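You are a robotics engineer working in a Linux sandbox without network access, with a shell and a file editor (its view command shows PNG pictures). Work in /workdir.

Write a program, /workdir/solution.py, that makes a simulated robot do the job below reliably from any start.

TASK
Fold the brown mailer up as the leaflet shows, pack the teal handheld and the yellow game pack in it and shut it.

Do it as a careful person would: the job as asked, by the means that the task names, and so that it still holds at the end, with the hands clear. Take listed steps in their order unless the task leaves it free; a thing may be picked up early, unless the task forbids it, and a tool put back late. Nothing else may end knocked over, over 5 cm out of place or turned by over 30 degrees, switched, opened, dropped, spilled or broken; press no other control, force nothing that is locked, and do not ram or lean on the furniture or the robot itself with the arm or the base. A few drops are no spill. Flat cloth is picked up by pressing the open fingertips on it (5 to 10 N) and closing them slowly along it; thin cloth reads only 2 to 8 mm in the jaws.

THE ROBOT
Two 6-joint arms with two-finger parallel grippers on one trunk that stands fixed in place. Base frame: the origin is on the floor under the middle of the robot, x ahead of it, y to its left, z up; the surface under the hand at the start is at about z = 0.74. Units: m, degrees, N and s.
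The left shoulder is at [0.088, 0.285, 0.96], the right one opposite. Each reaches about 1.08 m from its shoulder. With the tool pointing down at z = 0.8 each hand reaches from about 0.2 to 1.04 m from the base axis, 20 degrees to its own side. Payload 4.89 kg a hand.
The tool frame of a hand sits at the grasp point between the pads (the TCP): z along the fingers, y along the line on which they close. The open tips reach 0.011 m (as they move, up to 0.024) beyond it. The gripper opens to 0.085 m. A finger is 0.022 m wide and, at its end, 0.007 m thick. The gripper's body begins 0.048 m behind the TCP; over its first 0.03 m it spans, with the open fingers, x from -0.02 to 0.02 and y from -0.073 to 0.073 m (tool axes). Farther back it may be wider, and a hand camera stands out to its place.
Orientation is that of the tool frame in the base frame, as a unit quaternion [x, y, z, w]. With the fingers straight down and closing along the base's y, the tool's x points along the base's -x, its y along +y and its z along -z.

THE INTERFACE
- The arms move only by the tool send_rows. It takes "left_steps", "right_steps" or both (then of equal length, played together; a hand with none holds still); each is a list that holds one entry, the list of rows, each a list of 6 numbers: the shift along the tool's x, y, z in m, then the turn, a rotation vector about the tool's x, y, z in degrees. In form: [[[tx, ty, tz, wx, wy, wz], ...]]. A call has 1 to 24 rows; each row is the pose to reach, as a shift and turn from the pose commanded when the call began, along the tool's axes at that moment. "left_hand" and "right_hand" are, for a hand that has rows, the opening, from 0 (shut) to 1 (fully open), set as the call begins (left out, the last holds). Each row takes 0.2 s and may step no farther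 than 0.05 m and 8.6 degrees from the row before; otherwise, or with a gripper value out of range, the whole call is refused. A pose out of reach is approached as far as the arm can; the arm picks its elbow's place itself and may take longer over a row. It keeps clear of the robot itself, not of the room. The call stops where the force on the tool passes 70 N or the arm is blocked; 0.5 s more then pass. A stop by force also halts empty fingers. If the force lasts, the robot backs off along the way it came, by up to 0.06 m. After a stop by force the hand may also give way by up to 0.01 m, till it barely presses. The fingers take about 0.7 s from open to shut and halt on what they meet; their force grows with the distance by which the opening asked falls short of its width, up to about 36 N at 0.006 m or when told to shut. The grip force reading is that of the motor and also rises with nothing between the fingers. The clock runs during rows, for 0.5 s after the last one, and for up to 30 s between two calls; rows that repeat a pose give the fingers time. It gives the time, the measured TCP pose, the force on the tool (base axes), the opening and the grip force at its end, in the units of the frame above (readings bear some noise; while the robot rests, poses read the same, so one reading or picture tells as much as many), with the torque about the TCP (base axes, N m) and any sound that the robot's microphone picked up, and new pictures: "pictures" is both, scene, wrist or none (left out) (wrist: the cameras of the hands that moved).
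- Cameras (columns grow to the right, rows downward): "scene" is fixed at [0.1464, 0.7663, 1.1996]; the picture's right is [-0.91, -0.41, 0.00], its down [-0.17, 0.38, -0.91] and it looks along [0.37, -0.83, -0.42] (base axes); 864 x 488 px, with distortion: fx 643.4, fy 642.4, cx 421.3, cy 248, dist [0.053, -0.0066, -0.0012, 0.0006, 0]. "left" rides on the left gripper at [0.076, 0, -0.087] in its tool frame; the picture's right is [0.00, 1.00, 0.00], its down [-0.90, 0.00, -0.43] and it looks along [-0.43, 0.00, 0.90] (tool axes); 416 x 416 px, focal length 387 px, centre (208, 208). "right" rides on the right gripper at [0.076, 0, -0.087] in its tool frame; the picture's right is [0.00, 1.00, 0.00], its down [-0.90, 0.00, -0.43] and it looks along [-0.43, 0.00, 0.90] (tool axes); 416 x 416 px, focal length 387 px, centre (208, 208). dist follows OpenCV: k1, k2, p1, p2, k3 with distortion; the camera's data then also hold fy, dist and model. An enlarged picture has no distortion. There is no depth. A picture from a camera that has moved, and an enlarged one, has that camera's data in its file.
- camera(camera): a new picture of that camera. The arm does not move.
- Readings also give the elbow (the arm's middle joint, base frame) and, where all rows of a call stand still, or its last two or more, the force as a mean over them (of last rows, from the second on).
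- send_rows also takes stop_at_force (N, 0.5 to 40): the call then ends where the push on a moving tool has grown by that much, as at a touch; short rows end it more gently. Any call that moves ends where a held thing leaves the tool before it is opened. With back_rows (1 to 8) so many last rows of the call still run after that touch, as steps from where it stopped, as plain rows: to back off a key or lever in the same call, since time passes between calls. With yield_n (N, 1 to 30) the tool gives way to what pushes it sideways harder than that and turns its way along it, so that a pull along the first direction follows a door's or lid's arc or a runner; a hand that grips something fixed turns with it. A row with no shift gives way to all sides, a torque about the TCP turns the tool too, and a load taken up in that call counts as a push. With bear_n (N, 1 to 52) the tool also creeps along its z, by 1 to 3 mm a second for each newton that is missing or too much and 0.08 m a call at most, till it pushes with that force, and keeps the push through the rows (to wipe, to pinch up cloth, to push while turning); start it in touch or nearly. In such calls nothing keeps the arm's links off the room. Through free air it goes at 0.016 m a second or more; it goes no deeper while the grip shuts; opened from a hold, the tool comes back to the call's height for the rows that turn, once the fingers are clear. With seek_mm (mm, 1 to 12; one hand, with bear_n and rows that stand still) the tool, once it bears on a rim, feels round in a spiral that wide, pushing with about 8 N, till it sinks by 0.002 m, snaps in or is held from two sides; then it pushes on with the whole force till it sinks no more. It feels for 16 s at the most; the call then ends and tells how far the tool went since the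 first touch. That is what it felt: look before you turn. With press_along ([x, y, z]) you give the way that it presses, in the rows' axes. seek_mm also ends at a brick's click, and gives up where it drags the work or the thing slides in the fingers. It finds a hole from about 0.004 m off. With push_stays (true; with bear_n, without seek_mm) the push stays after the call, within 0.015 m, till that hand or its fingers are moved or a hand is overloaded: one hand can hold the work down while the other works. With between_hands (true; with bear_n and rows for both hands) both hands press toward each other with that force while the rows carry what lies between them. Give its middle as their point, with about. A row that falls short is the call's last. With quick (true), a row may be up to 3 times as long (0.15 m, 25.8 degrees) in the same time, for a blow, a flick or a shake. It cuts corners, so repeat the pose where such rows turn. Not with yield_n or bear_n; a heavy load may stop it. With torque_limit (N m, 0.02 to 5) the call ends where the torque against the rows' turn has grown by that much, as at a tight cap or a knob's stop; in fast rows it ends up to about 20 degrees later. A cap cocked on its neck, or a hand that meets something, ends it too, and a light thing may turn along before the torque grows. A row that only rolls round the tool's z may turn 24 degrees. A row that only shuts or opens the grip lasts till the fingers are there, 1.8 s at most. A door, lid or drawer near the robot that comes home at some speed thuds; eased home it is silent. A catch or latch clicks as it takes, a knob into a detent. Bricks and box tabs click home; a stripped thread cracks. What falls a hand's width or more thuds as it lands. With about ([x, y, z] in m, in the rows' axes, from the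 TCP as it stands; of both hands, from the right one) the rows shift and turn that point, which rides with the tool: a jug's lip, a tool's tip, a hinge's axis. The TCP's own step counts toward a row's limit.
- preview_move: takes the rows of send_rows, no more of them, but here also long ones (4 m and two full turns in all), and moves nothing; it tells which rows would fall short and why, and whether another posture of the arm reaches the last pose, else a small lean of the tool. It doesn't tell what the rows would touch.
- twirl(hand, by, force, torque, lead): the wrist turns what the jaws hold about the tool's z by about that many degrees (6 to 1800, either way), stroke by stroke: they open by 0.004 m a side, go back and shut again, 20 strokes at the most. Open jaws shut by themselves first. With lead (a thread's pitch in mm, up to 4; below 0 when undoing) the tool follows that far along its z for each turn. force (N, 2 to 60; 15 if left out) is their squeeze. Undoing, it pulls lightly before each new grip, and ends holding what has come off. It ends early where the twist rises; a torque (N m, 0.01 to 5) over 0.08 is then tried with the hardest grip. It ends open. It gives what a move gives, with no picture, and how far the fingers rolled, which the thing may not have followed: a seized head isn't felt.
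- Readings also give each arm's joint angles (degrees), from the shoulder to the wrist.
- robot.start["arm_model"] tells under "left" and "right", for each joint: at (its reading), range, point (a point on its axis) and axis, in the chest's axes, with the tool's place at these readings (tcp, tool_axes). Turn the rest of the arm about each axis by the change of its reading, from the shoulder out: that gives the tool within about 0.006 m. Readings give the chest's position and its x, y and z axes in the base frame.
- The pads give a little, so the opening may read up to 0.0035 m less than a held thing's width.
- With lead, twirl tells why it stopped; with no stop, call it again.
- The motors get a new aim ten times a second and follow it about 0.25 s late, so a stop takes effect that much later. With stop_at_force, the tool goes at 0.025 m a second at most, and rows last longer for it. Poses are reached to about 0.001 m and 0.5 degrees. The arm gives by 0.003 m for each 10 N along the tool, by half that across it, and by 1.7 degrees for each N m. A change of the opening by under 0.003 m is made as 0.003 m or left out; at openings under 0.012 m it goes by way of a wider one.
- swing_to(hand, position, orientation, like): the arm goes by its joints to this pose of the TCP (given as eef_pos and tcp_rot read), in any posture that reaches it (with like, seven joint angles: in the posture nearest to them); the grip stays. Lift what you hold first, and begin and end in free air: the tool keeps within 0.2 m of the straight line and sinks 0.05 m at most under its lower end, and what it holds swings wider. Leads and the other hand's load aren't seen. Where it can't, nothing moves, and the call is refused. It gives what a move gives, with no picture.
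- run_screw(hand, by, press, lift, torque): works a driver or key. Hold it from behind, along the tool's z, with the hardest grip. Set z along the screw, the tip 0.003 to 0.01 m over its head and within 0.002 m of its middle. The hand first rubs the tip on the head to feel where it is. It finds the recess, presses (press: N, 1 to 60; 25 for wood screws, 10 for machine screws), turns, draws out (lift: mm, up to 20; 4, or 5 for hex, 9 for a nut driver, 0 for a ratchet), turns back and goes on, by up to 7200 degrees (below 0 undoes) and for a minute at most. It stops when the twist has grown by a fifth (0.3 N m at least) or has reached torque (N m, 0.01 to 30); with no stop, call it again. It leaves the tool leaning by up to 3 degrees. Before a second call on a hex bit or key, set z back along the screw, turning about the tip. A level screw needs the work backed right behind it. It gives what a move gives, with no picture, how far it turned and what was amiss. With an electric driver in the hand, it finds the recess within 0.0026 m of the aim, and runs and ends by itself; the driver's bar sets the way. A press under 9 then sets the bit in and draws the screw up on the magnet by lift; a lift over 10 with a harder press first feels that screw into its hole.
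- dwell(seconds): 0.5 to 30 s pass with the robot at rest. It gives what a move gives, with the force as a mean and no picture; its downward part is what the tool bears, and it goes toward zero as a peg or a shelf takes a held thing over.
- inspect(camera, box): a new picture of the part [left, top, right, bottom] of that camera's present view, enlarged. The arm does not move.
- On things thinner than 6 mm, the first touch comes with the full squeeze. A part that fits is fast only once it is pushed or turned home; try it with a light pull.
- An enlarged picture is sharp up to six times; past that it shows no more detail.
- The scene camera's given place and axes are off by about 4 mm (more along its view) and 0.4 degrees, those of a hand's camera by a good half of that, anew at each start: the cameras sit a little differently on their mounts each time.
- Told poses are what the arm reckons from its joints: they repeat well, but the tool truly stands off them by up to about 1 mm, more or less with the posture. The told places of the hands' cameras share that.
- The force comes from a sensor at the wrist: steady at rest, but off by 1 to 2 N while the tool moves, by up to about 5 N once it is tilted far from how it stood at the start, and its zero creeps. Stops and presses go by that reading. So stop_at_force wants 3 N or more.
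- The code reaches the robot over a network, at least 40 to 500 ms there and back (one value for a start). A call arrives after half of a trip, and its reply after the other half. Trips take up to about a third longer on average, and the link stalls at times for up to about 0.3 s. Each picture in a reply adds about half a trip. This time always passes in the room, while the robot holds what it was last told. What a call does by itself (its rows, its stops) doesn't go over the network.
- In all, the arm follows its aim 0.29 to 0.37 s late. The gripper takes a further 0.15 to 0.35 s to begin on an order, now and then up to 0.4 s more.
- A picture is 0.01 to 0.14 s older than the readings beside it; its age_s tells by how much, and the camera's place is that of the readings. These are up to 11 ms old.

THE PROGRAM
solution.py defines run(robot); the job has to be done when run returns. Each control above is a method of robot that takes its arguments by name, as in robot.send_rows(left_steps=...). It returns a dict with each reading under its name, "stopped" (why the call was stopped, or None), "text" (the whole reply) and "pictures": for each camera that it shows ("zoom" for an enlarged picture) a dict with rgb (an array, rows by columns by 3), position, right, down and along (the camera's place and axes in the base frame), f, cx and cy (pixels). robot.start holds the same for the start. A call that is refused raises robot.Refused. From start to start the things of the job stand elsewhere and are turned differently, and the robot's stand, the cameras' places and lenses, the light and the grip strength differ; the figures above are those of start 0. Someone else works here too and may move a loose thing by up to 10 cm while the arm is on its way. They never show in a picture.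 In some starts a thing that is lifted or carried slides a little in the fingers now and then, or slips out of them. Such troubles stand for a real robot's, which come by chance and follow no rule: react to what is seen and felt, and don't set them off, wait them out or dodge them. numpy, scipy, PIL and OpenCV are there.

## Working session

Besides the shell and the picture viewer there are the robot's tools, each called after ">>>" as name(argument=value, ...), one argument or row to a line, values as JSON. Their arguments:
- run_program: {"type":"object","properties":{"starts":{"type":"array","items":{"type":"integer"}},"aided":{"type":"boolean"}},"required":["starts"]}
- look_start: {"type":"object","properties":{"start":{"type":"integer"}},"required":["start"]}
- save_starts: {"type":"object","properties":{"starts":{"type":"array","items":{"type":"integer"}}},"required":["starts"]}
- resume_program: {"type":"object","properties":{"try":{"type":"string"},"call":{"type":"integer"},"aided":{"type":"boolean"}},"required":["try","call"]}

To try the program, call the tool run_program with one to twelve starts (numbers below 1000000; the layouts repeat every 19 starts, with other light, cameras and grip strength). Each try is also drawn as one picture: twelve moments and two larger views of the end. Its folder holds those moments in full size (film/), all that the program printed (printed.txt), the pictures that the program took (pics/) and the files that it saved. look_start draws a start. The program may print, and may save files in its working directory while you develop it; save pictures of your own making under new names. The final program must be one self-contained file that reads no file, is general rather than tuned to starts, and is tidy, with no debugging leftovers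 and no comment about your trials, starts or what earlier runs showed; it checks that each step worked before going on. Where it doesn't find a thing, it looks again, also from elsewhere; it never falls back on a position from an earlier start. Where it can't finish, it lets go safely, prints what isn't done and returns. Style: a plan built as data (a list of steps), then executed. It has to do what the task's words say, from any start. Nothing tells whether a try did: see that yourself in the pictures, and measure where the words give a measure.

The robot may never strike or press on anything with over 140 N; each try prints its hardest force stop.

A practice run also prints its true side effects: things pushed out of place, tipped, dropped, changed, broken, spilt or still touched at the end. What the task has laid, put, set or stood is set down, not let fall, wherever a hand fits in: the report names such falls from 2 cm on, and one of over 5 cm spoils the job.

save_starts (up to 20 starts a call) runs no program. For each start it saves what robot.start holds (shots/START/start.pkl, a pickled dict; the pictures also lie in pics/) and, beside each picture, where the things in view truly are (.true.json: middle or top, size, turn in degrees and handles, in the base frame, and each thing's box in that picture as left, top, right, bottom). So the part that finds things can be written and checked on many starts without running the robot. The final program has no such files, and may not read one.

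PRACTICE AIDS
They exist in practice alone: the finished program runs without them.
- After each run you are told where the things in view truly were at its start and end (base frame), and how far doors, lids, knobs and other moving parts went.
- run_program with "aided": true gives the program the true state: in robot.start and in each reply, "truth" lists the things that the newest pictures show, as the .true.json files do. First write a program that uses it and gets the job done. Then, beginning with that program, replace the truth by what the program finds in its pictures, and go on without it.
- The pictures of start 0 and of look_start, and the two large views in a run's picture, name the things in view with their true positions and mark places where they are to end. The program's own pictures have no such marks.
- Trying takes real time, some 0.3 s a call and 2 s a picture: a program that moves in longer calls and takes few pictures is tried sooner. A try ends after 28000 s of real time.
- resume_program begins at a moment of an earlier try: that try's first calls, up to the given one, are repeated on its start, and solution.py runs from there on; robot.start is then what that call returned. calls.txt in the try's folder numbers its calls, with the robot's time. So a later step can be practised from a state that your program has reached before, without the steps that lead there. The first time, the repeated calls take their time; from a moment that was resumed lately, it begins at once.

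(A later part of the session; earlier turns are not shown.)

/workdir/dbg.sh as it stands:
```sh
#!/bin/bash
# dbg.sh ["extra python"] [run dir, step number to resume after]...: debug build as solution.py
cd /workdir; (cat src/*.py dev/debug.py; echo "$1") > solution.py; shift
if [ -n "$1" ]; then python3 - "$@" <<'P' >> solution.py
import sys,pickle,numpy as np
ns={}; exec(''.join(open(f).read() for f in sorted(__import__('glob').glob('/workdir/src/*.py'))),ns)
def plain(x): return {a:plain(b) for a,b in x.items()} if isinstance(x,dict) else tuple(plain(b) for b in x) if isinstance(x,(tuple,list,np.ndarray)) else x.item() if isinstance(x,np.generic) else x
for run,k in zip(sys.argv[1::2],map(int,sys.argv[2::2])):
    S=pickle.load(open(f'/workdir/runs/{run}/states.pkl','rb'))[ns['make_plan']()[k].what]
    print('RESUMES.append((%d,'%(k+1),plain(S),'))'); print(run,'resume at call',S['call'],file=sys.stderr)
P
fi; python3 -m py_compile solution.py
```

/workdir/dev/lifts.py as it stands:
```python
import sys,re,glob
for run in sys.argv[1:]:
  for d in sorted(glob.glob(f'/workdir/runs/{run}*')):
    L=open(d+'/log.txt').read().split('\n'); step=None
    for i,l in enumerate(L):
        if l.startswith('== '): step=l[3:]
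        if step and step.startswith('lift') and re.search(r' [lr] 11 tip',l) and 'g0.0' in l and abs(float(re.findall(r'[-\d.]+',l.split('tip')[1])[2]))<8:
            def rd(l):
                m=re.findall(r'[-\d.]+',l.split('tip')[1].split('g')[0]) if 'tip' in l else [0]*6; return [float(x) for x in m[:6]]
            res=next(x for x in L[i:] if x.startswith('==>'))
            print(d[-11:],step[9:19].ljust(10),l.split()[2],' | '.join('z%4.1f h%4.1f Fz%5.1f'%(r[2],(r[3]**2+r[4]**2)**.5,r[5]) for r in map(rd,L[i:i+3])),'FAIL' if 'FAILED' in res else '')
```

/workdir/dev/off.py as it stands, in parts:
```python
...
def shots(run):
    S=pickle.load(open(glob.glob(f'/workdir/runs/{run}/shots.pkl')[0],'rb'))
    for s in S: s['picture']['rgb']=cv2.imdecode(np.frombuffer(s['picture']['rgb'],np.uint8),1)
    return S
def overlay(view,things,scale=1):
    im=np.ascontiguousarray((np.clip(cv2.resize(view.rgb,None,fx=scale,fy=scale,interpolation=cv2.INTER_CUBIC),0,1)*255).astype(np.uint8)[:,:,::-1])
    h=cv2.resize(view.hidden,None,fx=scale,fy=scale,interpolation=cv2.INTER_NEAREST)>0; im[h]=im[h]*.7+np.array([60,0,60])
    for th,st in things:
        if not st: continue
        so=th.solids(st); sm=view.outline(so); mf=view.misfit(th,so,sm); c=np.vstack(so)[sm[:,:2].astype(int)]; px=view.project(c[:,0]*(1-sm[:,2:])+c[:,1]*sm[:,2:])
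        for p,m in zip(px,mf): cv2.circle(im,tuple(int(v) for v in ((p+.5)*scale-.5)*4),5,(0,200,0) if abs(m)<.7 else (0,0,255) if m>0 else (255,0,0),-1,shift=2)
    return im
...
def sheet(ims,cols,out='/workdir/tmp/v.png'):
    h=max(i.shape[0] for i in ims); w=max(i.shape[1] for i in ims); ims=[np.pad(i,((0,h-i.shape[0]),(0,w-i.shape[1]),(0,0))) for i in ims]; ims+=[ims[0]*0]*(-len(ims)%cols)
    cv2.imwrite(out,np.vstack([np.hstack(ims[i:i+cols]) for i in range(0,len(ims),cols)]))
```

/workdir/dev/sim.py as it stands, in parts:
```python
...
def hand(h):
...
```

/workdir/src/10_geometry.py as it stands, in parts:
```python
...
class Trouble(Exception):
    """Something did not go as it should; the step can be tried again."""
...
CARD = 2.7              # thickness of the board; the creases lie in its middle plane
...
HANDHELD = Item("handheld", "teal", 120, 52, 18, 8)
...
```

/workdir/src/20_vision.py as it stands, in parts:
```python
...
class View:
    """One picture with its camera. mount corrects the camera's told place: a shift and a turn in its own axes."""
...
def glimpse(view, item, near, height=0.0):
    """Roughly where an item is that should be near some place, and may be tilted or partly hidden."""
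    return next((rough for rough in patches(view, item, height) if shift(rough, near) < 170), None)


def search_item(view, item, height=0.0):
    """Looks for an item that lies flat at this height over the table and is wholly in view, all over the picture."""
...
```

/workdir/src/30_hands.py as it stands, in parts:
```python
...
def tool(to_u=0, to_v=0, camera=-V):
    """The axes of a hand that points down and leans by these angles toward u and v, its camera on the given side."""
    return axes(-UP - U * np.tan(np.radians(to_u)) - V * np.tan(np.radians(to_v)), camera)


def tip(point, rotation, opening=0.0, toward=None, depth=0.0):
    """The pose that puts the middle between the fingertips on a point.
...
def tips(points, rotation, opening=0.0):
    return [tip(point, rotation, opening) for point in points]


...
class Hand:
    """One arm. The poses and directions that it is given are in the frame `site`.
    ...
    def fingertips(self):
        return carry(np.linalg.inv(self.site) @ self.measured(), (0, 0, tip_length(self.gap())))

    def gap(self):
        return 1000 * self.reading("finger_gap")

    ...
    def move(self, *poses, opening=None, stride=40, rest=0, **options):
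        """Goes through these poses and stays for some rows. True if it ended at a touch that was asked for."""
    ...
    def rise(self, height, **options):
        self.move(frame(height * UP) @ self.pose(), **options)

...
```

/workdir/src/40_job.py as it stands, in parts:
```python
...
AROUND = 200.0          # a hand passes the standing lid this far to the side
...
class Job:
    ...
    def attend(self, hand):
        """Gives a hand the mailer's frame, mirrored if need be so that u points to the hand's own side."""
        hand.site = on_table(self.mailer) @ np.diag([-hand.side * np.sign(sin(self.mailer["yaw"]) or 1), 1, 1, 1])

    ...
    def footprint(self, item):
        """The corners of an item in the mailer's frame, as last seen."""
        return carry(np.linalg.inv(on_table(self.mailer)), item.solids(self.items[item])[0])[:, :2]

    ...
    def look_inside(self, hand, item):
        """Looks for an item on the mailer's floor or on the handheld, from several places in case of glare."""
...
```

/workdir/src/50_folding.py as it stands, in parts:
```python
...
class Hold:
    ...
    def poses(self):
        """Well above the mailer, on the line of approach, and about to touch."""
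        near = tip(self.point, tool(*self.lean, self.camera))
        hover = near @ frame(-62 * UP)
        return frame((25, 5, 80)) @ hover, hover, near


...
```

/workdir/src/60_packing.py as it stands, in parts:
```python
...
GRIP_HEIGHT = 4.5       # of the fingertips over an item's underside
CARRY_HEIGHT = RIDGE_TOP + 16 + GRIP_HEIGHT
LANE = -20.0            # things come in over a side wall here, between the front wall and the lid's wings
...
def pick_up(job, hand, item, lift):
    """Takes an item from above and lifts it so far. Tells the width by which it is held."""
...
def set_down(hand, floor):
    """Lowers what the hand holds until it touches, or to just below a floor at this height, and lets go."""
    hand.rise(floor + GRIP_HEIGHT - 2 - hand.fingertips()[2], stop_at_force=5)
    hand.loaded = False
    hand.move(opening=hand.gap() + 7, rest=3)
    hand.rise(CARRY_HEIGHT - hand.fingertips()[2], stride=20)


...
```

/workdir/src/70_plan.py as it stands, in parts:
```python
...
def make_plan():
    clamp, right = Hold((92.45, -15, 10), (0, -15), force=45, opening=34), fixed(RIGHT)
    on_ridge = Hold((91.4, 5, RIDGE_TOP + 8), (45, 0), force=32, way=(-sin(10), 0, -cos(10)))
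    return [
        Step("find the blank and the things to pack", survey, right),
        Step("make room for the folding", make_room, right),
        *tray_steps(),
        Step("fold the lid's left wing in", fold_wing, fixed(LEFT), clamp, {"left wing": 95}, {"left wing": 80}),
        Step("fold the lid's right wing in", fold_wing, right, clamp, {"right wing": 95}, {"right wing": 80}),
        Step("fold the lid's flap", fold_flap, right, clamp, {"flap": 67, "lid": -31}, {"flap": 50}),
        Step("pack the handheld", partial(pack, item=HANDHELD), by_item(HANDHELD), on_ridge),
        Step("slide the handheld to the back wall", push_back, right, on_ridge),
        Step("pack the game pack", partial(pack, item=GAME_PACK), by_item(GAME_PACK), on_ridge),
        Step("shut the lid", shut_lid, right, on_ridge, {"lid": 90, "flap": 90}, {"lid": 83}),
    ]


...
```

```bash
cd /workdir; grep -B22 -A3 "FAILED" runs/066_start59/log.txt | cut -c1-175; echo; grep -B16 -A12 "FAILED" runs/066_start52/log.txt | cut -c1-175; echo; grep -B10 -A12 "FAILED" runs/066_start38/log.txt | cut -c1-175; python3 dev/lifts.py 066 | head -0
```

```text
  #79 173s r 12 tip [618. -29. 901.] F [-0.1  0.5 -0.4] g2.9 other 1
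  #80 175s r 3 tip [620. -29. 889.] F [3.6 1.5 8. ] g2.9 other 1
  #81 179s r 4 tip [ -1.6 153.3 157. ] F [-0.4 -0.5  0.7] g70.8 other 1
  #82 182s r 10 tip [149.2 141.3 217.1] F [-0.4  0.  -0.9] g70.8 other 1
  #83 184s r 8 tip [ 367. -146. 1036.] F [ 0.9 -0.3 -0.6] g85.2 other 1
  look 15 r x1 moved 11.7 err (1.3 1.3 -0.1) lid=17/16 flap=-3/-0 back=46/47 front=0/1
  look 16 r x1 moved 0.2 err (1.4 1.1 -0.1) lid=15/16 flap=-4/-0 back=48/47 front=0/1
==>  @481,-28,-90 
== lift the front wall
  #86 188s l 10 tip [ 43.5  46.5 136.3] F [ 0.3 -0.4  2.3] g0.0 other -1
  look 17 r x1 moved 0.1 err (1.4 1.2 -0.1) lid=13/16 flap=-4/-0 back=49/47 front=0/1
  #88 192s l 8 tip [-22.2  42.    8.8] F [ 0.8 -0.1  2.5] g0.0 other -0
  #89 194s l 6 tip [-22.1  41.7   5.1] F [ 4.2 -9.9 40.3] g0.0 other -1
  look 18 r x1 moved 0.1 err (1.4 1.3 -0.1) lid=13/16 flap=-5/-0 back=49/47 front=0/1
  #91 198s r 8 tip [  22.3 -133.6   90.4] F [0.6 0.1 0.2] g0.0 other 40
  #92 200s r 6 tip [  22.1 -130.6    9.6] F [-0.4  0.1  0.6] g0.0 other 40
  #93 201s r 3 tip [  22.  -129.3    3.8] F [-0.8 -0.2  0.5] g0.0 other 40
  #94 204s r 11 tip [  22.3 -129.6    0.4] F [ 3.3 -1.4  8.9] g0.0 other 40
  #95 206s r 6 tip [  22.4 -129.3    0.7] F [-0.5 -0.1  0.6] g0.0 other 40
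  #96 208s r 5 tip [  22.  -126.7    0.6] F [ 0.7 -9.   1. ] g0.0 other 39
  #97 210s r 5 tip [  22.  -126.5    0.6] F [  1.7 -10.2   6.7] g0.0 other 39
  #98 212s r 22 tip [  22.3 -125.4    0.9] F [-0.   0.3 -0.6] g0.0 other 7 stopped in row 8 (left hand): the force on the tool passed its limit at 70 N (the readings are from 
==> FAILED @481,-28,-90 
  #99 214s r 1 tip [  22.3 -125.7    6.4] F [-0.2  0.6 -0.7] g0.0 other 6
  #100 216s r 3 tip [  22.3 -125.7    6.3] F [-0.4  0.6 -1. ] g19.9 other 6
  #101 preview every row is in reach

  #262 592s r 5 tip [ 29.7  99.5 177.4] F [-0.7 -2.2  0.1] g3.3 other 45
  #263 595s r 8 tip [ 29.8 136.6 127.7] F [0.1 1.2 4.8] g2.7 other 45
  #264 599s r 0 tip [ 30.  136.5 127.3] F [0.3 0.7 3.9] g2.7 other 42
  #265 601s r 4 tip [ 30.  107.5 165.7] F [-0.2 -0.1  0. ] g2.7 other 42
  #266 603s r 4 tip [ 30.1 107.2 167.5] F [-0.7  1.  -0.3] g39.9 other 44
  #267 606s r 5 tip [150.8  72.2 219. ] F [-1.1  0.4 -0.3] g39.9 other 42
  #268 608s r 9 tip [ 316. -147. 1037.] F [ 0.3  0.6 -0.2] g84.9 other 43
  look 45 r x1 moved 0.9 err (1.2 1.6 -0.1) lid=-31/-31 flap=68/67 front=89/90
==>  @419,-30,-89 
== pack the handheld
  #270 610s l 3 tip [ 92.1 -14.7   3.4] F [0.6 1.4 6. ] g36.0 other 0
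  #271 612s l 5 tip [117.8 -26.5 128.5] F [-0.9 -0.5 -0.2] g34.5 other 0
  #272 615s l 8 tip [160.1   9.9 171.3] F [-0.4 -1.1 -0.9] g0.0 other 0
  look 46 r x1 moved 0.4 err (1.5 1.7 -0.2) lid=-31/-31 flap=68/67 front=89/90
  #274 618s l 7 tip [92.1  4.3 69.5] F [-0.1 -0.7 -0.4] g0.0 other 0
  #275 620s l 6 tip [86.9  4.8 39.2] F [-0.6 -0.8 -0.2] g0.0 other 0
==> FAILED @419,-30,-89 h(1.2 -1.8 -2.9) g(2.5 0.8 0.1)
  #276 621s l 1 tip [85.6  5.  39.8] F [-0.7 -0.2 -0.5] g0.0 other 0
  #277 623s l 3 tip [85.6  5.  39.8] F [-0.1 -0.  -0.5] g20.1 other 0
  #278 preview every row is in reach
  #279 625s l 4 tip [135.2   5.   89.4] F [-0.6 -0.4 -0.7] g20.1 other 0
  #280 628s l 10 tip [ 315.   80. 1001.] F [-0.5 -0.4  0.2] g85.2 other 0
== pack the handheld
  #281 631s l 10 tip [160.4  10.  193.1] F [-0.4 -0.7 -0.4] g0.0 other 0
  look 47 r x1 moved 24.4 err (2.2 1.6 -0.0) lid=-30/-30 flap=68/67 front=89/90
  #283 633s l 2 tip [160.4  10.4 193.2] F [ 0.1 -0.6  0. ] g0.0 other 0
  #284 635s r 2 tip [ 317. -168. 1036.] F [0.3 0.5 0.5] g84.9 other -1
  look 48 r x1 moved 0.1 err (2.2 1.6 -0.1) lid=-30/-30 flap=68/67 front=89/90
  #286 638s l 8 tip [91.4  5.1 69.4] F [ 0.2  0.1 -0.2] g0.0 other 1

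  #301 618s r 13 tip [160.3   9.7 193.4] F [ 1.9 -2.6 -2.4] g0.0 other -0
  look 51 l x1 moved 2.0 err (1.3 -1.0 -0.4) lid=-30/-30 flap=69/66 front=89/90
  #303 620s r 8 tip [91.6  5.5 69.1] F [ 2.5 -2.4 -2. ] g0.0 other -0
  #304 622s r 6 tip [89.2  5.2 63.1] F [ 6.5 -7.6 30.1] g0.0 other -0
  look 52 l x1 moved 0.5 err (1.3 -1.4 -0.4) lid=-31/-30 flap=69/66 front=89/90
  #306 625s l 10 tip [241.1 186.1 149. ] F [ 0.  -0.1 -0.9] g85.2 other 30
  #307 627s l 2 tip [  0.6  -0.2 136.9] F [ 0.2  0.3 -0.3] g85.2 other 30
  #309 629s l 1 tip [ 0.2  0.5 99.2] F [ 0.1  0.6 -0.1] g68.0 other 30
  #310 633s l 3 tip [ 0.6 -0.3  9.4] F [-0.3  0.2 -0.2] g68.0 other 30
  #311 636s l 5 tip [-0.1 -0.   1.8] F [-0.   0.4 -0.7] g0.0 other 29
==> FAILED @447,28,-89 h(0.3 2.3 -0.9) g?
  #312 637s l 1 tip [241.  186.9   7.5] F [ 0.3 -0.5 -0.6] g0.0 other 29
  #313 639s l 3 tip [241.9 187.    7.6] F [ 0.2  0.2 -0.8] g20.1 other 29
  #314 preview every row is in reach
  #315 641s l 4 tip [241.6 186.9  77.7] F [ 0.4 -0.1 -0.8] g20.1 other 32
  #316 644s l 11 tip [ 344.  143. 1037.] F [0.6 1.3 0.1] g85.2 other 32
  #317 644s r 1 tip [89.3  6.1 64.5] F [ 4.6 -0.7  2.4] g0.0 other -0
  #318 646s r 5 tip [157.7  10.  175. ] F [ 1.9 -2.4 -2.7] g0.0 other -0
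  #319 649s r 10 tip [ 344.  -85. 1019.] F [-0.7 -0.5 -0.3] g85.2 other 0
== pack the game pack
  #320 652s l 6 tip [440.  76. 996.] F [-0.4  0.1 -1.2] g85.2 other -1
  #322 654s l 5 tip [453.  16. 994.] F [-1.  -0.1 -1.4] g85.2 other -0
  #324 656s l 6 tip [ 422.    8. 1020.] F [-0.6 -0.3 -1.4] g85.2 other -1Exception ignored on flushing sys.stdout:
BrokenPipeError: [Errno 32] Broken pipe
```

View /workdir/runs/066_start52/film.png

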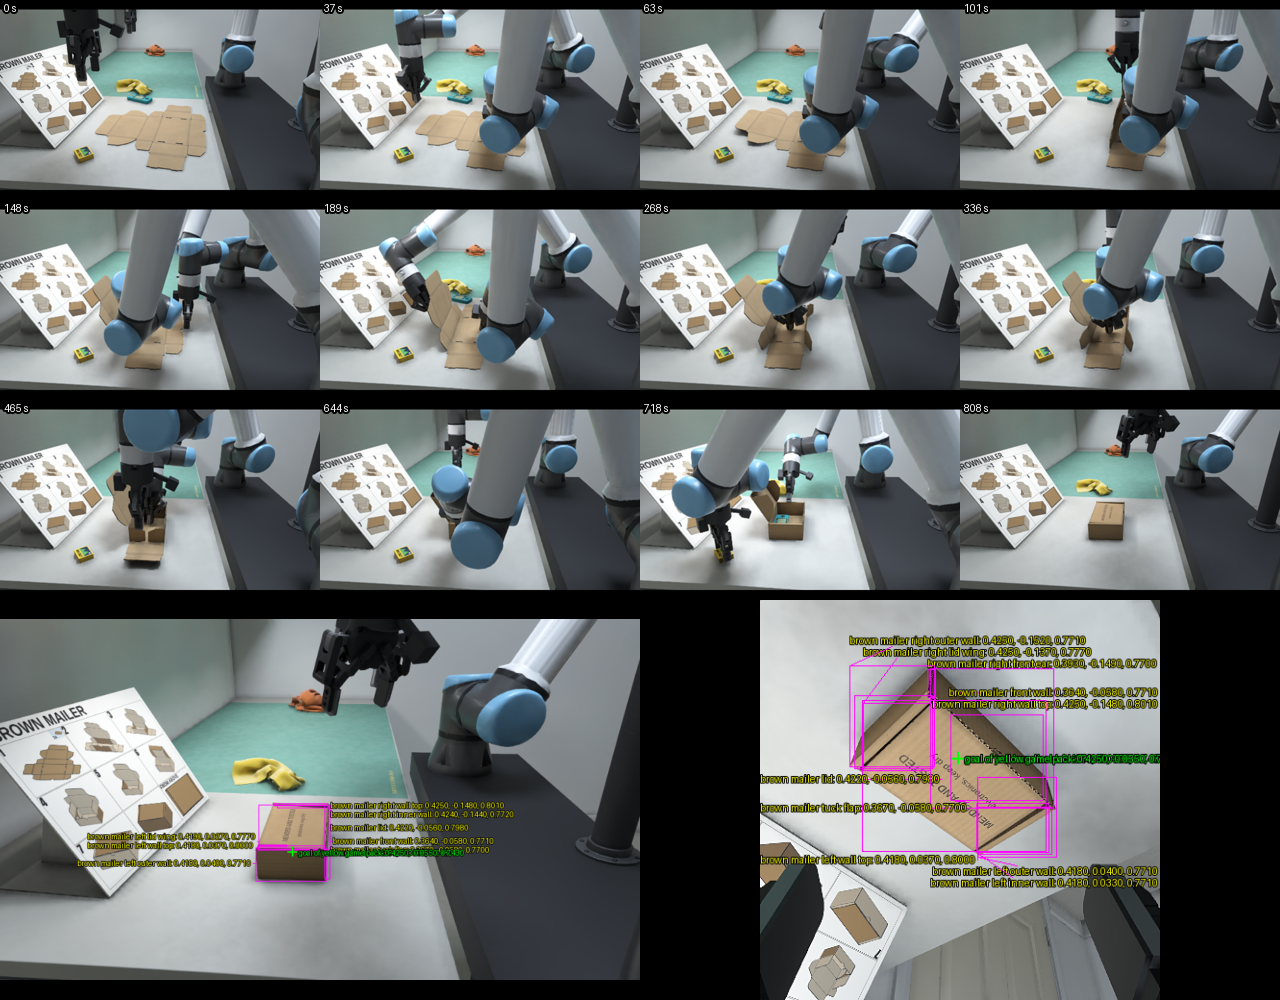

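```bash
cd /workdir && sed -i 's/Hold((91.4, 5, RIDGE_TOP + 8)/Hold((90.3, 5, RIDGE_TOP + 8)/' src/70_plan.py && cat > tmp/drop.py <<'E'
_travel = Hand.travel
def travel(self, *poses, opening=None):
    if self.loaded and DROPS:
        spot = DROPS.pop(0)
        if spot:
            goal = poses[-1].copy(); goal[:2, 3] = spot
            _travel(self, *[p for p in poses if p[0, 3] >= AROUND - 1], goal)
            self.loaded = False; self.move(opening=self.gap() + 8, rest=3); self.rise(25); self.move(opening=0, rest=3); self.loaded = True
            raise Trouble("staged drop")
    _travel(self, *poses, opening=opening)
Hand.travel = travel
E
./dbg.sh "$(cat tmp/drop.py)
DROPS=[(220,-20),(70,-20),(92,-20)]" 066_start42 19
```

```text
066_start42 resume at call 288
```

>>> resume_program(
  try="066_start42",
  call=288,
  aided=true,
)

```text
start 42: the program ran to its end; ended at 925 s after 183 calls; force stops 0; side effects: teal handheld was let fall 2 cm into its place; picture: runs/067_start42/film.png
truly, at the start (base frame, m): brown mailer middle [0.49, 0.09, 0.741], turned -96.0 degrees; teal handheld middle [0.609, -0.185, 0.749], turned 32.0 degrees; brown mailer inside top [0.494, 0.089, 0.743], turned -96.0 degrees; yellow game pack middle [0.657, 0.271, 0.748], turned -140.0 degrees; brown mailer left inner wall middle [0.51, 0.279, 0.741], turned to 0.0 degrees (shut 90.0, open 0.0); brown mailer right back ear middle [0.561, -0.036, 0.741], turned to 0.0 degrees (shut 90.0, open 0.0); brown mailer left wall top middle [0.507, 0.247, 0.741], turned to 0.0 degrees (shut 90.0, open 0.0); brown mailer right lid wing middle [0.649, -0.034, 0.741], turned to 0.0 degrees (shut 90.0, open 0.0); brown mailer right inner wall middle [0.469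, -0.1, 0.741], turned to 0.0 degrees (shut 90.0, open 0.0); brown mailer right wall top middle [0.473, -0.068, 0.741], turned to 0.0 degrees (shut 90.0, open 0.0); brown mailer left outer wall middle [0.503, 0.215, 0.741], turned to -0.0 degrees (shut 90.0, open 0.0); brown mailer right outer wall middle [0.476, -0.035, 0.741], turned to -0.0 degrees (shut 90.0, open 0.0); brown mailer left back ear middle [0.586, 0.197, 0.741], turned to 0.0 degrees (shut 90.0, open 0.0); brown mailer left front ear middle [0.418, 0.216, 0.741], turned to -0.0 degrees (shut 90.0, open 0.0); brown mailer back wall middle [0.575, 0.081, 0.741], turned to -0.0 degrees (shut 90.0, open 0.0); brown mailer lid middle [0.659, 0.071, 0.741], turned to -0.0 degrees (shut 90.0, open 0.0)
truly, at the end (base frame, m): brown mailer middle [0.499, 0.028, 0.741], turned -90.0 degrees; teal handheld middle [0.48, -0.01, 0.782], turned 90.0 degrees; brown mailer inside top [0.503, 0.028, 0.743], turned -90.0 degrees; yellow game pack middle [0.657, 0.271, 0.748], turned -140.0 degrees; brown mailer right lid wing middle [0.566, -0.054, 0.859], turned to 96.5 degrees (shut 90.0, open 0.0); brown mailer left lid wing middle [0.567, 0.111, 0.859], turned to 94.0 degrees (shut 90.0, open 0.0); brown mailer right wall top middle [0.499, -0.065, 0.801], turned to 86.7 degrees (shut 90.0, open 0.0); brown mailer left wall top middle [0.5, 0.121, 0.8], turned to 91.8 degrees (shut 90.0, open 0.0); brown mailer tuck flap middle [0.598, 0.028, 0.916], turned to 66.3 degrees (shut 90.0, open 0.0); brown mailer right front ear middle [0.468, -0.065, 0.77], turned to 89.5 degrees (shut 90.0, open 0.0); brown mailer left front ear middle [0.468, 0.121, 0.77], turned to 89.5 degrees (shut 90.0, open 0.0); brown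 mailer right outer wall middle [0.499, -0.068, 0.771], turned to 89.5 degrees (shut 90.0, open 0.0); brown mailer right inner wall middle [0.499, -0.061, 0.772], turned to 92.6 degrees (shut 90.0, open 0.0); brown mailer left outer wall middle [0.5, 0.124, 0.771], turned to 89.5 degrees (shut 90.0, open 0.0); brown mailer left inner wall middle [0.5, 0.117, 0.771], turned to 87.5 degrees (shut 90.0, open 0.0); brown mailer front wall middle [0.443, 0.028, 0.771], turned to 89.8 degrees (shut 90.0, open 0.0)
truly, parts that move: brown mailer left inner wall turns from 90 (shut) to 0 (open) degrees: 0 at the start, 0 to 139.4 on the way, 87.5 at the end; brown mailer right back ear turns from 90 (shut) to 0 (open) degrees: 0 at the start, -49.9 to 150.4 on the way, 89.5 at the end; brown mailer left wall top turns from 90 (shut) to 0 (open) degrees: 0 at the start, 0 to 94.8 on the way, 91.8 at the end; brown mailer right lid wing turns from 90 (shut) to 0 (open) degrees: 0 at the start, 0 to 167.5 on the way, 96.5 at the end; brown mailer right inner wall turns from 90 (shut) to 0 (open) degrees: 0 at the start, 0 to 131 on the way, 92.6 at the end; brown mailer right wall top turns from 90 (shut) to 0 (open) degrees: 0 at the start, -0.4 to 89.9 on the way, 86.7 at the end; brown mailer left outer wall turns from 90 (shut) to 0 (open) degrees: -0 at the start, -0 to 90.5 on the way, 89.5 at the end; brown mailer right outer wall turns from 90 (shut) to 0 (open) degrees: -0 at the start, -0.1 to 90.5 on the way, 89.5 at the end
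#306 642s pack the handheld FAILED @497,32,-89 (0.3 1.8 -0.1)  h? g(0.5 1.4 -0.2)
Trying to pack the handheld: staged drop
#342 702s pack the handheld FAILED @498,32,-89 (0.7 1.6 -0.3)  h? g(0.5 1.4 -0.2)
Trying to pack the handheld: staged drop
#402 807s pack the handheld FAILED @498,31,-89 (0.5 2.9 0.5)  h? g(0.5 1.4 -0.2)
Trying to pack the handheld: the handheld lies in the lid's way
#463 912s pack the handheld FAILED @499,29,-90 (0.4 1.5 0.2)  h? g(0.5 1.4 -0.2)
Trying to pack the handheld: the handheld lies in the lid's way
Not done: pack the handheld; slide the handheld to the back wall; pack the game pack; shut the lid
```

```bash
cd /workdir && sed -n '/#340/,/#402/p' runs/067_start42/log.txt | cut -c1-150 | head -60; cat > tmp/a.py <<'E'
import sys; sys.path.insert(0,'dev')
from off import *
S=shots('067_start42'); ims=[]
for s in S:
    if 342<=s['call']<=402 and 'state' not in s:
        v=View(s['picture'],s['mount'],s['occluders']); f=search_item(v,HANDHELD,CARD); g=glimpse(v,HANDHELD,dict(x=498,y=30),CARD)
        print(s['call'],s['truth']['teal handheld'],f and {k:round(x) for k,x in f.items()},g and {k:round(x) for k,x in g.items()}); ims.append(overlay(v,[(HANDHELD,f or g)]))
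sheet(ims[:12],4)
E
python3 tmp/a.py
```

```text
  #340 698s r 4 tip [ 69.9 -20.   83.7] F [0.2 0.1 0.1] g60.5 other 30
  #341 700s r 1 tip [ 69.4 -19.7 108.5] F [-0.3 -0.2 -0.5] g60.5 other 32
  #342 702s r 4 tip [ 69.9 -19.6 104. ] F [-0.4 -0.1 -0.3] g0.0 other 33
==> FAILED @498,32,-89 h? g(0.5 1.4 -0.2)
  #343 703s r 1 tip [ 69.6 -19.6 109.7] F [-0.5  0.1  0. ] g0.0 other 34
  #344 705s r 3 tip [ 69.4 -20.2 109. ] F [-0.2 -0.1  0. ] g20.0 other 33
  #345 preview every row is in reach
  #346 707s r 4 tip [ 69.8 -20.8 179. ] F [ 0.3  0.2 -0.2] g20.0 other 32
  #347 709s r 8 tip [ 393.  -84. 1037.] F [0.4 0.9 0.1] g84.8 other 33
  #348 710s l 1 tip [88.4  4.6 64.9] F [-0.   0.8  3.3] g0.0 other 0
  #349 712s l 5 tip [156.1   8.9 176.5] F [-1.  -1.1  0.1] g0.0 other -0
  #350 715s l 10 tip [ 394.  145. 1019.] F [ 0.4 -0.7 -0.4] g85.1 other -0
== pack the handheld
  #351 717s l 6 tip [490.  79. 995.] F [0.1 0.4 0.1] g85.1 other -0
  #353 719s l 5 tip [503.  21. 994.] F [0.1 1.5 0.8] g85.1 other -0
  #355 721s l 6 tip [ 472.   12. 1020.] F [0.  0.7 0.5] g85.1 other 0
  #357 724s l 8 tip [ 395.  148. 1037.] F [ 0.5 -0.9  0. ] g85.1 other 0
  #358 726s l 10 tip [159.3   9.7 193.2] F [-1.3 -1.1  0.6] g0.0 other 0
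  look 14 r x1 moved 1.4 err (1.2 0.6 -0.5) lid=-30/-31 flap=67/66 front=89/90
  #360 729s l 8 tip [89.9  5.2 69. ] F [-0.4 -0.9  0.6] g0.0 other 0
  #361 731s l 6 tip [88.9  5.6 63.3] F [ 2.9 -5.7 30.2] g0.0 other 0
  look 15 r x1 moved 0.4 err (1.5 1.9 0.5) lid=-30/-31 flap=67/66 front=89/90
  #363 734s r 6 tip [492. -17. 995.] F [ 0.  -0.1  0.3] g84.8 other 30
  #365 736s r 5 tip [504.  41. 994.] F [ 0.1 -0.6 -0.2] g84.8 other 30
  #367 738s r 6 tip [ 473.   51. 1019.] F [ 0.  -0.4  0. ] g84.8 other 31
  #369 740s r 7 tip [ 55.9 -16.9 104.9] F [-0.3 -0.5  0.3] g0.0 other 31
  #370 743s r 3 tip [ 55.5 -17.1  63.6] F [-0.4  0.5  0. ] g0.0 other 30 stopped in row 2 (right hand): the force on the tool changed by as much as wa
  #371 748s r 20 tip [ 5.  -1.7 30.9] F [-0.  -0.1  0.2] g0.0 other 32
  #372 750s r 4 tip [  5.5 -67.9 117.5] F [ 0.1  0.5 -0.7] g0.0 other 33
  #373 753s r 11 tip [489. -22. 963.] F [-0.2  0.5 -0.1] g85.1 other 32
  #375 755s r 5 tip [503.  42. 994.] F [-0.4 -0.7  0.5] g85.1 other 33
  #377 757s r 6 tip [ 474.   50. 1019.] F [ 0.  -0.6  0.1] g85.1 other 33
  #379 760s r 7 tip [ 54.3 -17.  104.5] F [ 0.3 -0.4  0.4] g0.0 other 33
  #380 762s r 3 tip [ 54.  -17.4  62.2] F [-0.4 -0.2  0.4] g0.0 other 33 stopped in row 2 (right hand): the force on the tool changed by as much as wa
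  #381 767s r 20 tip [ 4.5 -2.2 30.9] F [0.2 0.1 0.4] g0.0 other 33
  #382 769s r 4 tip [  5.9 -67.4 118.5] F [-0.1  0.   0. ] g0.0 other 32
  #383 772s r 11 tip [489. -22. 964.] F [-0.3  0.2 -0.1] g84.8 other 33
  #385 774s r 5 tip [504.  41. 994.] F [-0.4 -0.9  0. ] g84.8 other 32
  #387 776s r 6 tip [ 473.   51. 1019.] F [-0.1 -0.5 -0.1] g84.8 other 33
  #389 779s r 7 tip [ 54.1 -16.9 105.4] F [-0.1 -0.4  0.2] g0.0 other 32
  #390 782s r 3 tip [ 54.2 -17.8  62.7] F [-0.3  0.2  0.4] g0.0 other 32 stopped in row 2 (right hand): the force on the tool changed by as much as wa
  #391 786s r 20 tip [ 4.9 -1.8 30.8] F [ 0.7 -0.   1.9] g0.0 other 32
  #392 788s r 4 tip [  5.1 -67.2 117.8] F [-0.3 -0.2  0. ] g0.0 other 33
  #393 791s r 11 tip [490. -21. 964.] F [-0.3 -0.1 -0.3] g85.1 other 32
  #395 793s r 5 tip [504.  41. 994.] F [-0.8 -0.5 -0.5] g85.1 other 32
  #397 796s r 6 tip [ 473.   50. 1019.] F [-0.1 -0.4  0.6] g85.1 other 32
  #399 798s r 7 tip [ 52.7 -16.7 104.5] F [-0.2  0.2  0.5] g0.0 other 33
  #400 801s r 3 tip [ 53.4 -16.6  62.2] F [-0.3 -0.2  0.4] g0.0 other 32 stopped in row 2 (right hand): the force on the tool changed by as much as wa
  #401 806s r 19 tip [ 4.3 -0.9 31.5] F [ 0.4 -0.3  0.1] g0.0 other 33
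  #402 807s r 4 tip [  5.3 -67.2 119.7] F [ 0.1  0.1 -0.1] g0.0 other 32
352 {'centre': [0.478, -0.016, 0.784], 'yaw': 91.0, 'tilt': 34} {'x': 476, 'y': -24, 'z': 3, 'yaw': 88} {'x': 479, 'y': -36, 'z': 3, 'yaw': 92}
354 {'centre': [0.478, -0.016, 0.784], 'yaw': 91.0, 'tilt': 34} {'x': 475, 'y': -22, 'z': 3, 'yaw': 267} {'x': 479, 'y': -26, 'z': 3, 'yaw': 90}
356 {'centre': [0.478, -0.016, 0.784], 'yaw': 91.0, 'tilt': 34} {'x': 482, 'y': -22, 'z': 3, 'yaw': 93} {'x': 487, 'y': -23, 'z': 3, 'yaw': 93}
364 {'centre': [0.478, -0.016, 0.784], 'yaw': 90.0, 'tilt': 34} None {'x': 479, 'y': -14, 'z': 3, 'yaw': 91}
366 {'centre': [0.478, -0.016, 0.784], 'yaw': 90.0, 'tilt': 34} {'x': 482, 'y': -22, 'z': 3, 'yaw': 95} {'x': 479, 'y': -23, 'z': 3, 'yaw': 90}
368 {'centre': [0.478, -0.016, 0.784], 'yaw': 90.0, 'tilt': 34} {'x': 482, 'y': -25, 'z': 3, 'yaw': 93} {'x': 483, 'y': -25, 'z': 3, 'yaw': 99}
374 {'centre': [0.478, -0.015, 0.783], 'yaw': 90.0, 'tilt': 33} None {'x': 481, 'y': -12, 'z': 3, 'yaw': 90}
376 {'centre': [0.478, -0.015, 0.783], 'yaw': 90.0, 'tilt': 33} {'x': 482, 'y': -21, 'z': 3, 'yaw': 95} {'x': 479, 'y': -22, 'z': 3, 'yaw': 90}
378 {'centre': [0.478, -0.015, 0.783], 'yaw': 90.0, 'tilt': 33} {'x': 482, 'y': -24, 'z': 3, 'yaw': 93} {'x': 487, 'y': -24, 'z': 3, 'yaw': 93}
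384 {'centre': [0.478, -0.015, 0.783], 'yaw': 90.0, 'tilt': 33} None {'x': 481, 'y': -11, 'z': 3, 'yaw': 90}
386 {'centre': [0.478, -0.015, 0.783], 'yaw': 90.0, 'tilt': 33} {'x': 481, 'y': -20, 'z': 3, 'yaw': 94} {'x': 479, 'y': -22, 'z': 3, 'yaw': 91}
388 {'centre': [0.478, -0.015, 0.783], 'yaw': 90.0, 'tilt': 33} {'x': 482, 'y': -24, 'z': 3, 'yaw': 93} {'x': 483, 'y': -24, 'z': 3, 'yaw': 98}
394 {'centre': [0.479, -0.014, 0.783], 'yaw': 90.0, 'tilt': 33} None {'x': 481, 'y': -11, 'z': 3, 'yaw': 90}
396 {'centre': [0.479, -0.014, 0.783], 'yaw': 90.0, 'tilt': 33} {'x': 482, 'y': -20, 'z': 3, 'yaw': 94} {'x': 479, 'y': -21, 'z': 3, 'yaw': 91}
398 {'centre': [0.479, -0.014, 0.783], 'yaw': 90.0, 'tilt': 33} {'x': 482, 'y': -23, 'z': 3, 'yaw': 93} {'x': 483, 'y': -24, 'z': 3, 'yaw': 99}
```

View /workdir/tmp/v.png

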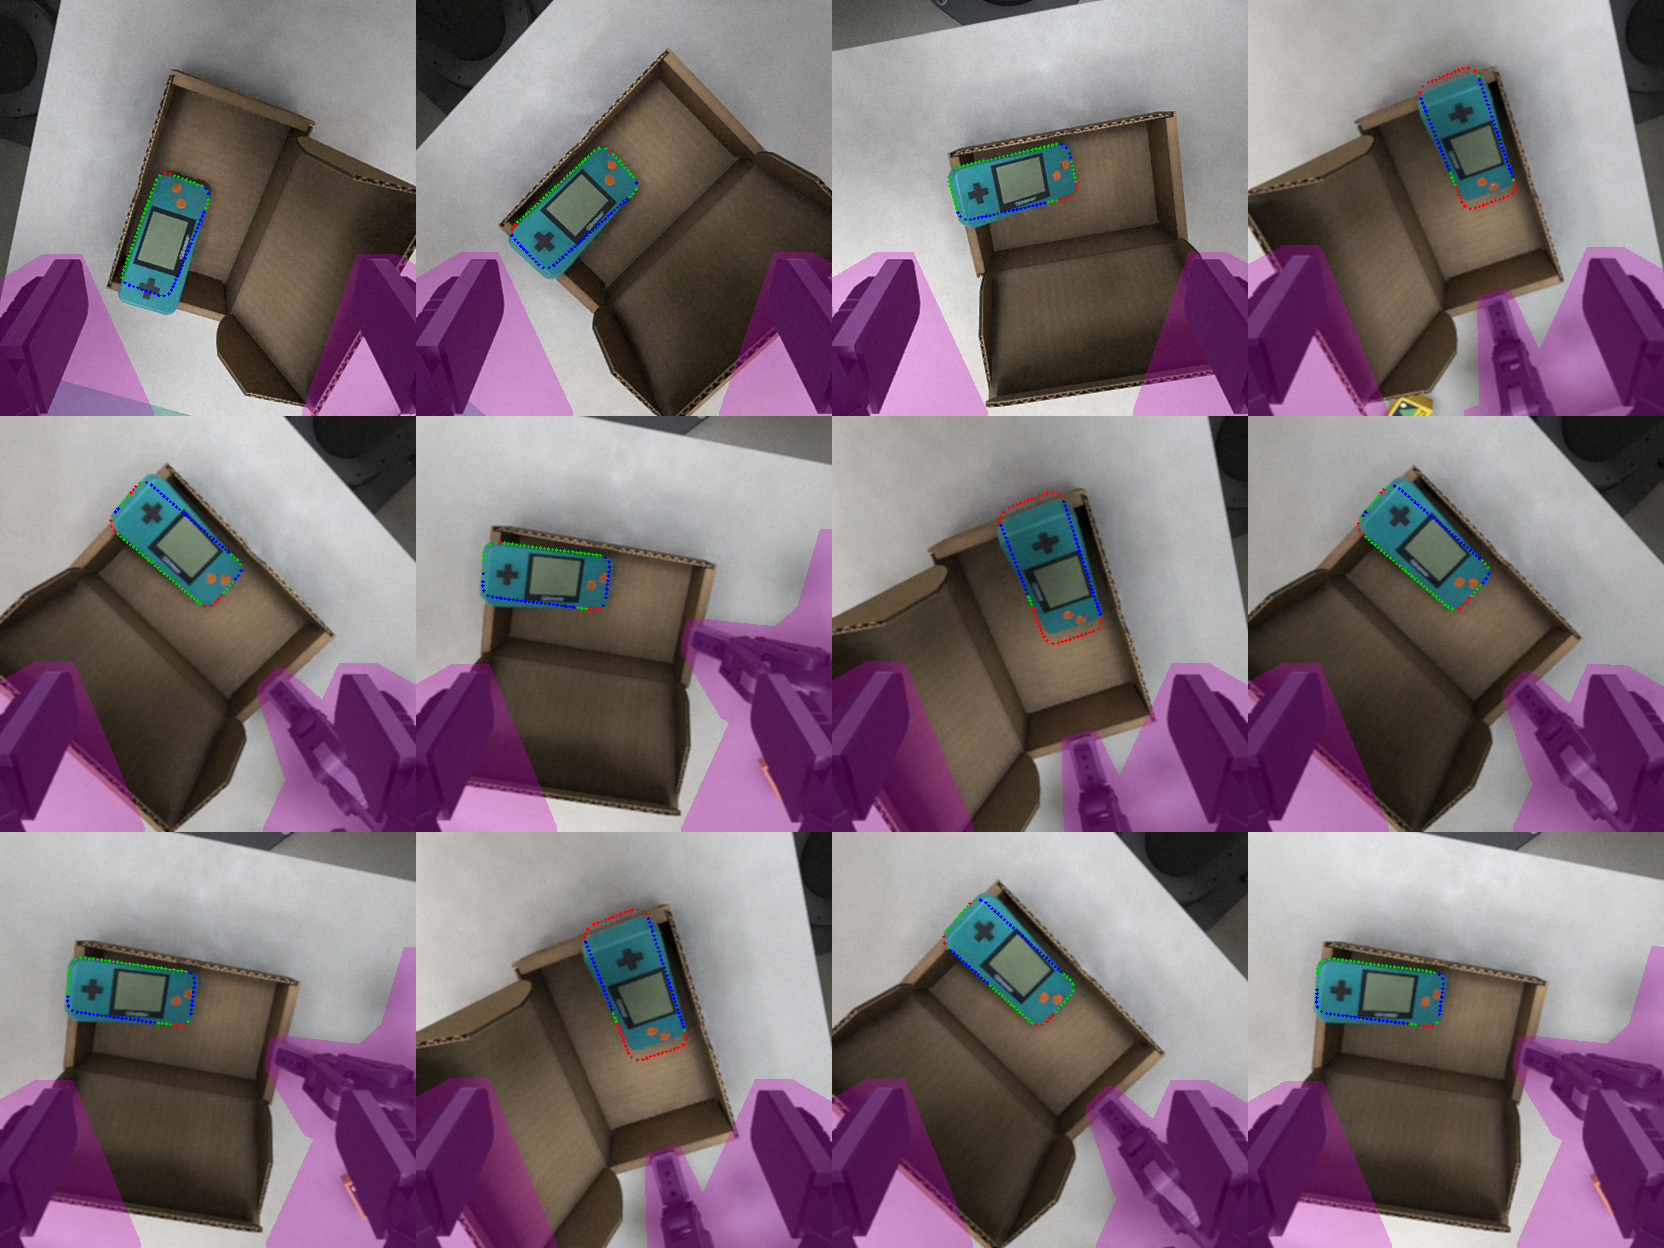

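```bash
cd /workdir && cat > tmp/exp.py <<'E'
def exp(job, hand):
    item = HANDHELD
    width = pick_up(job, hand, item, CARRY_HEIGHT - GRIP_HEIGHT); job.attend(hand); rot = tool(camera=U)
    u, v, z = hand.fingertips()
    hand.travel(*tips([(AROUND, v, z), (AROUND, LANE, z), (0, LANE, z), (0, 1, z)], rot, width))
    hand.loaded = False; hand.move(opening=hand.gap() + 8, rest=6)
    hand.move(tip((0, -65, 150), rot))
    job.look_inside(hand, item); print(job.footprint(item).mean(0), job.items[item])
    c = job.footprint(item).mean(0); hand.travel(tip((c[0], -65, 150), rot), tip((*c, 100), rot), opening=width + 14)
    hand.move(tip((*c, CARD + GRIP_HEIGHT), rot, width), stop_at_force=6); hand.move(opening=0, rest=4); hand.loaded = True
    hand.rise(15, rest=4); set_down(hand, CARD); hand.move(tip((0, -65, 150), rot))
_p2 = make_plan
make_plan = lambda: [replace(_p2()[0], action=exp)]
TRIES = 1
E
./dbg.sh "$(cat tmp/exp.py)" 066_start42 19
```

```text
066_start42 resume at call 288
```

>>> resume_program(
  try="066_start42",
  call=288,
  aided=true,
)

```text
start 42: the program ran to its end; ended at 666 s after 31 calls; force stops 0; side effects: return handheld was dropped, not set down; teal handheld was let fall 7 cm into its place; picture: runs/068_start42/film.png
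truly, at the start (base frame, m): brown mailer middle [0.49, 0.09, 0.741], turned -96.0 degrees; teal handheld middle [0.609, -0.185, 0.749], turned 32.0 degrees; brown mailer inside top [0.494, 0.089, 0.743], turned -96.0 degrees; yellow game pack middle [0.657, 0.271, 0.748], turned -140.0 degrees; brown mailer left inner wall middle [0.51, 0.279, 0.741], turned to 0.0 degrees (shut 90.0, open 0.0); brown mailer right back ear middle [0.561, -0.036, 0.741], turned to 0.0 degrees (shut 90.0, open 0.0); brown mailer left wall top middle [0.507, 0.247, 0.741], turned to 0.0 degrees (shut 90.0, open 0.0); brown mailer right lid wing middle [0.649, -0.034, 0.741], turned to 0.0 degrees (shut 90.0, open 0.0); brown mailer right inner wall middle [0.469, -0.1, 0.741], turned to 0.0 degrees (shut 90.0, open 0.0); brown mailer right wall top middle [0.473, -0.068, 0.741], turned to 0.0 degrees (shut 90.0, open 0.0); brown mailer left outer wall middle [0.503, 0.215, 0.741], turned to -0.0 degrees (shut 90.0, open 0.0); brown mailer right outer wall middle [0.476, -0.035, 0.741], turned to -0.0 degrees (shut 90.0, open 0.0); brown mailer left back ear middle [0.586, 0.197, 0.741], turned to 0.0 degrees (shut 90.0, open 0.0); brown mailer left front ear middle [0.418, 0.216, 0.741], turned to -0.0 degrees (shut 90.0, open 0.0); brown mailer back wall middle [0.575, 0.081, 0.741], turned to -0.0 degrees (shut 90.0, open 0.0); brown mailer lid middle [0.659, 0.071, 0.741], turned to -0.0 degrees (shut 90.0, open 0.0)
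truly, at the end (base frame, m): brown mailer middle [0.497, 0.03, 0.741], turned -89.0 degrees; teal handheld middle [0.521, 0.032, 0.752], turned 91.0 degrees; brown mailer inside top [0.501, 0.03, 0.743], turned -89.0 degrees; yellow game pack middle [0.657, 0.271, 0.748], turned -140.0 degrees; brown mailer left lid wing middle [0.565, 0.114, 0.859], turned to 94.1 degrees (shut 90.0, open 0.0); brown mailer left wall top middle [0.496, 0.123, 0.8], turned to 91.6 degrees (shut 90.0, open 0.0); brown mailer right lid wing middle [0.567, -0.051, 0.859], turned to 96.7 degrees (shut 90.0, open 0.0); brown mailer tuck flap middle [0.598, 0.031, 0.915], turned to 66.3 degrees (shut 90.0, open 0.0); brown mailer right wall top middle [0.498, -0.063, 0.801], turned to 87.1 degrees (shut 90.0, open 0.0); brown mailer left front ear middle [0.464, 0.122, 0.77], turned to 89.5 degrees (shut 90.0, open 0.0); brown mailer left outer wall middle [0.496, 0.126, 0.771], turned to 89.5 degrees (shut 90.0, open 0.0); brown mailer left inner wall middle [0.496, 0.119, 0.771], turned to 87.7 degrees (shut 90.0, open 0.0); brown mailer front wall middle [0.44, 0.029, 0.771], turned to 89.6 degrees (shut 90.0, open 0.0); brown mailer lid middle [0.583, 0.031, 0.847], turned to -31.4 degrees (shut 90.0, open 0.0); brown mailer right inner wall middle [0.498, -0.059, 0.772], turned to 92.2 degrees (shut 90.0, open 0.0); brown mailer right outer wall middle [0.498, -0.066, 0.771], turned to 89.5 degrees (shut 90.0, open 0.0)
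truly, parts that move: brown mailer left inner wall turns from 90 (shut) to 0 (open) degrees: 0 at the start, 0 to 87.8 on the way, 87.7 at the end; brown mailer right back ear turns from 90 (shut) to 0 (open) degrees: 0 at the start, 0 to 0 on the way, 0 at the end; brown mailer left wall top turns from 90 (shut) to 0 (open) degrees: 0 at the start, 0 to 92.8 on the way, 91.6 at the end; brown mailer right lid wing turns from 90 (shut) to 0 (open) degrees: 0 at the start, 0 to 96.7 on the way, 96.7 at the end; brown mailer right inner wall turns from 90 (shut) to 0 (open) degrees: 0 at the start, 0 to 92.2 on the way, 92.2 at the end; brown mailer right wall top turns from 90 (shut) to 0 (open) degrees: 0 at the start, 0 to 87.3 on the way, 87.1 at the end; brown mailer left outer wall turns from 90 (shut) to 0 (open) degrees: -0 at the start, -0 to 90.4 on the way, 89.5 at the end; brown mailer right outer wall turns from 90 (shut) to 0 (open) degrees: -0 at the start, -0 to 89.5 on the way, 89.5 at the end
[-1.9  0.8] {'x': np.float64(497.7450881891514), 'y': np.float64(34.08443591737522), 'z': 2.7, 'yaw': np.float64(90.1252146622927)}
#311 653s pack the handheld FAILED @497,32,-89 (-0.0 2.1 -0.1)  h(-23.3 2.1 -0.9) g(0.5 1.4 -0.2)
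Trying to pack the handheld: stopped in row 3 (right hand): the held thing left the tool; the commanded pose is now the measured one
Not done: pack the handheld
```

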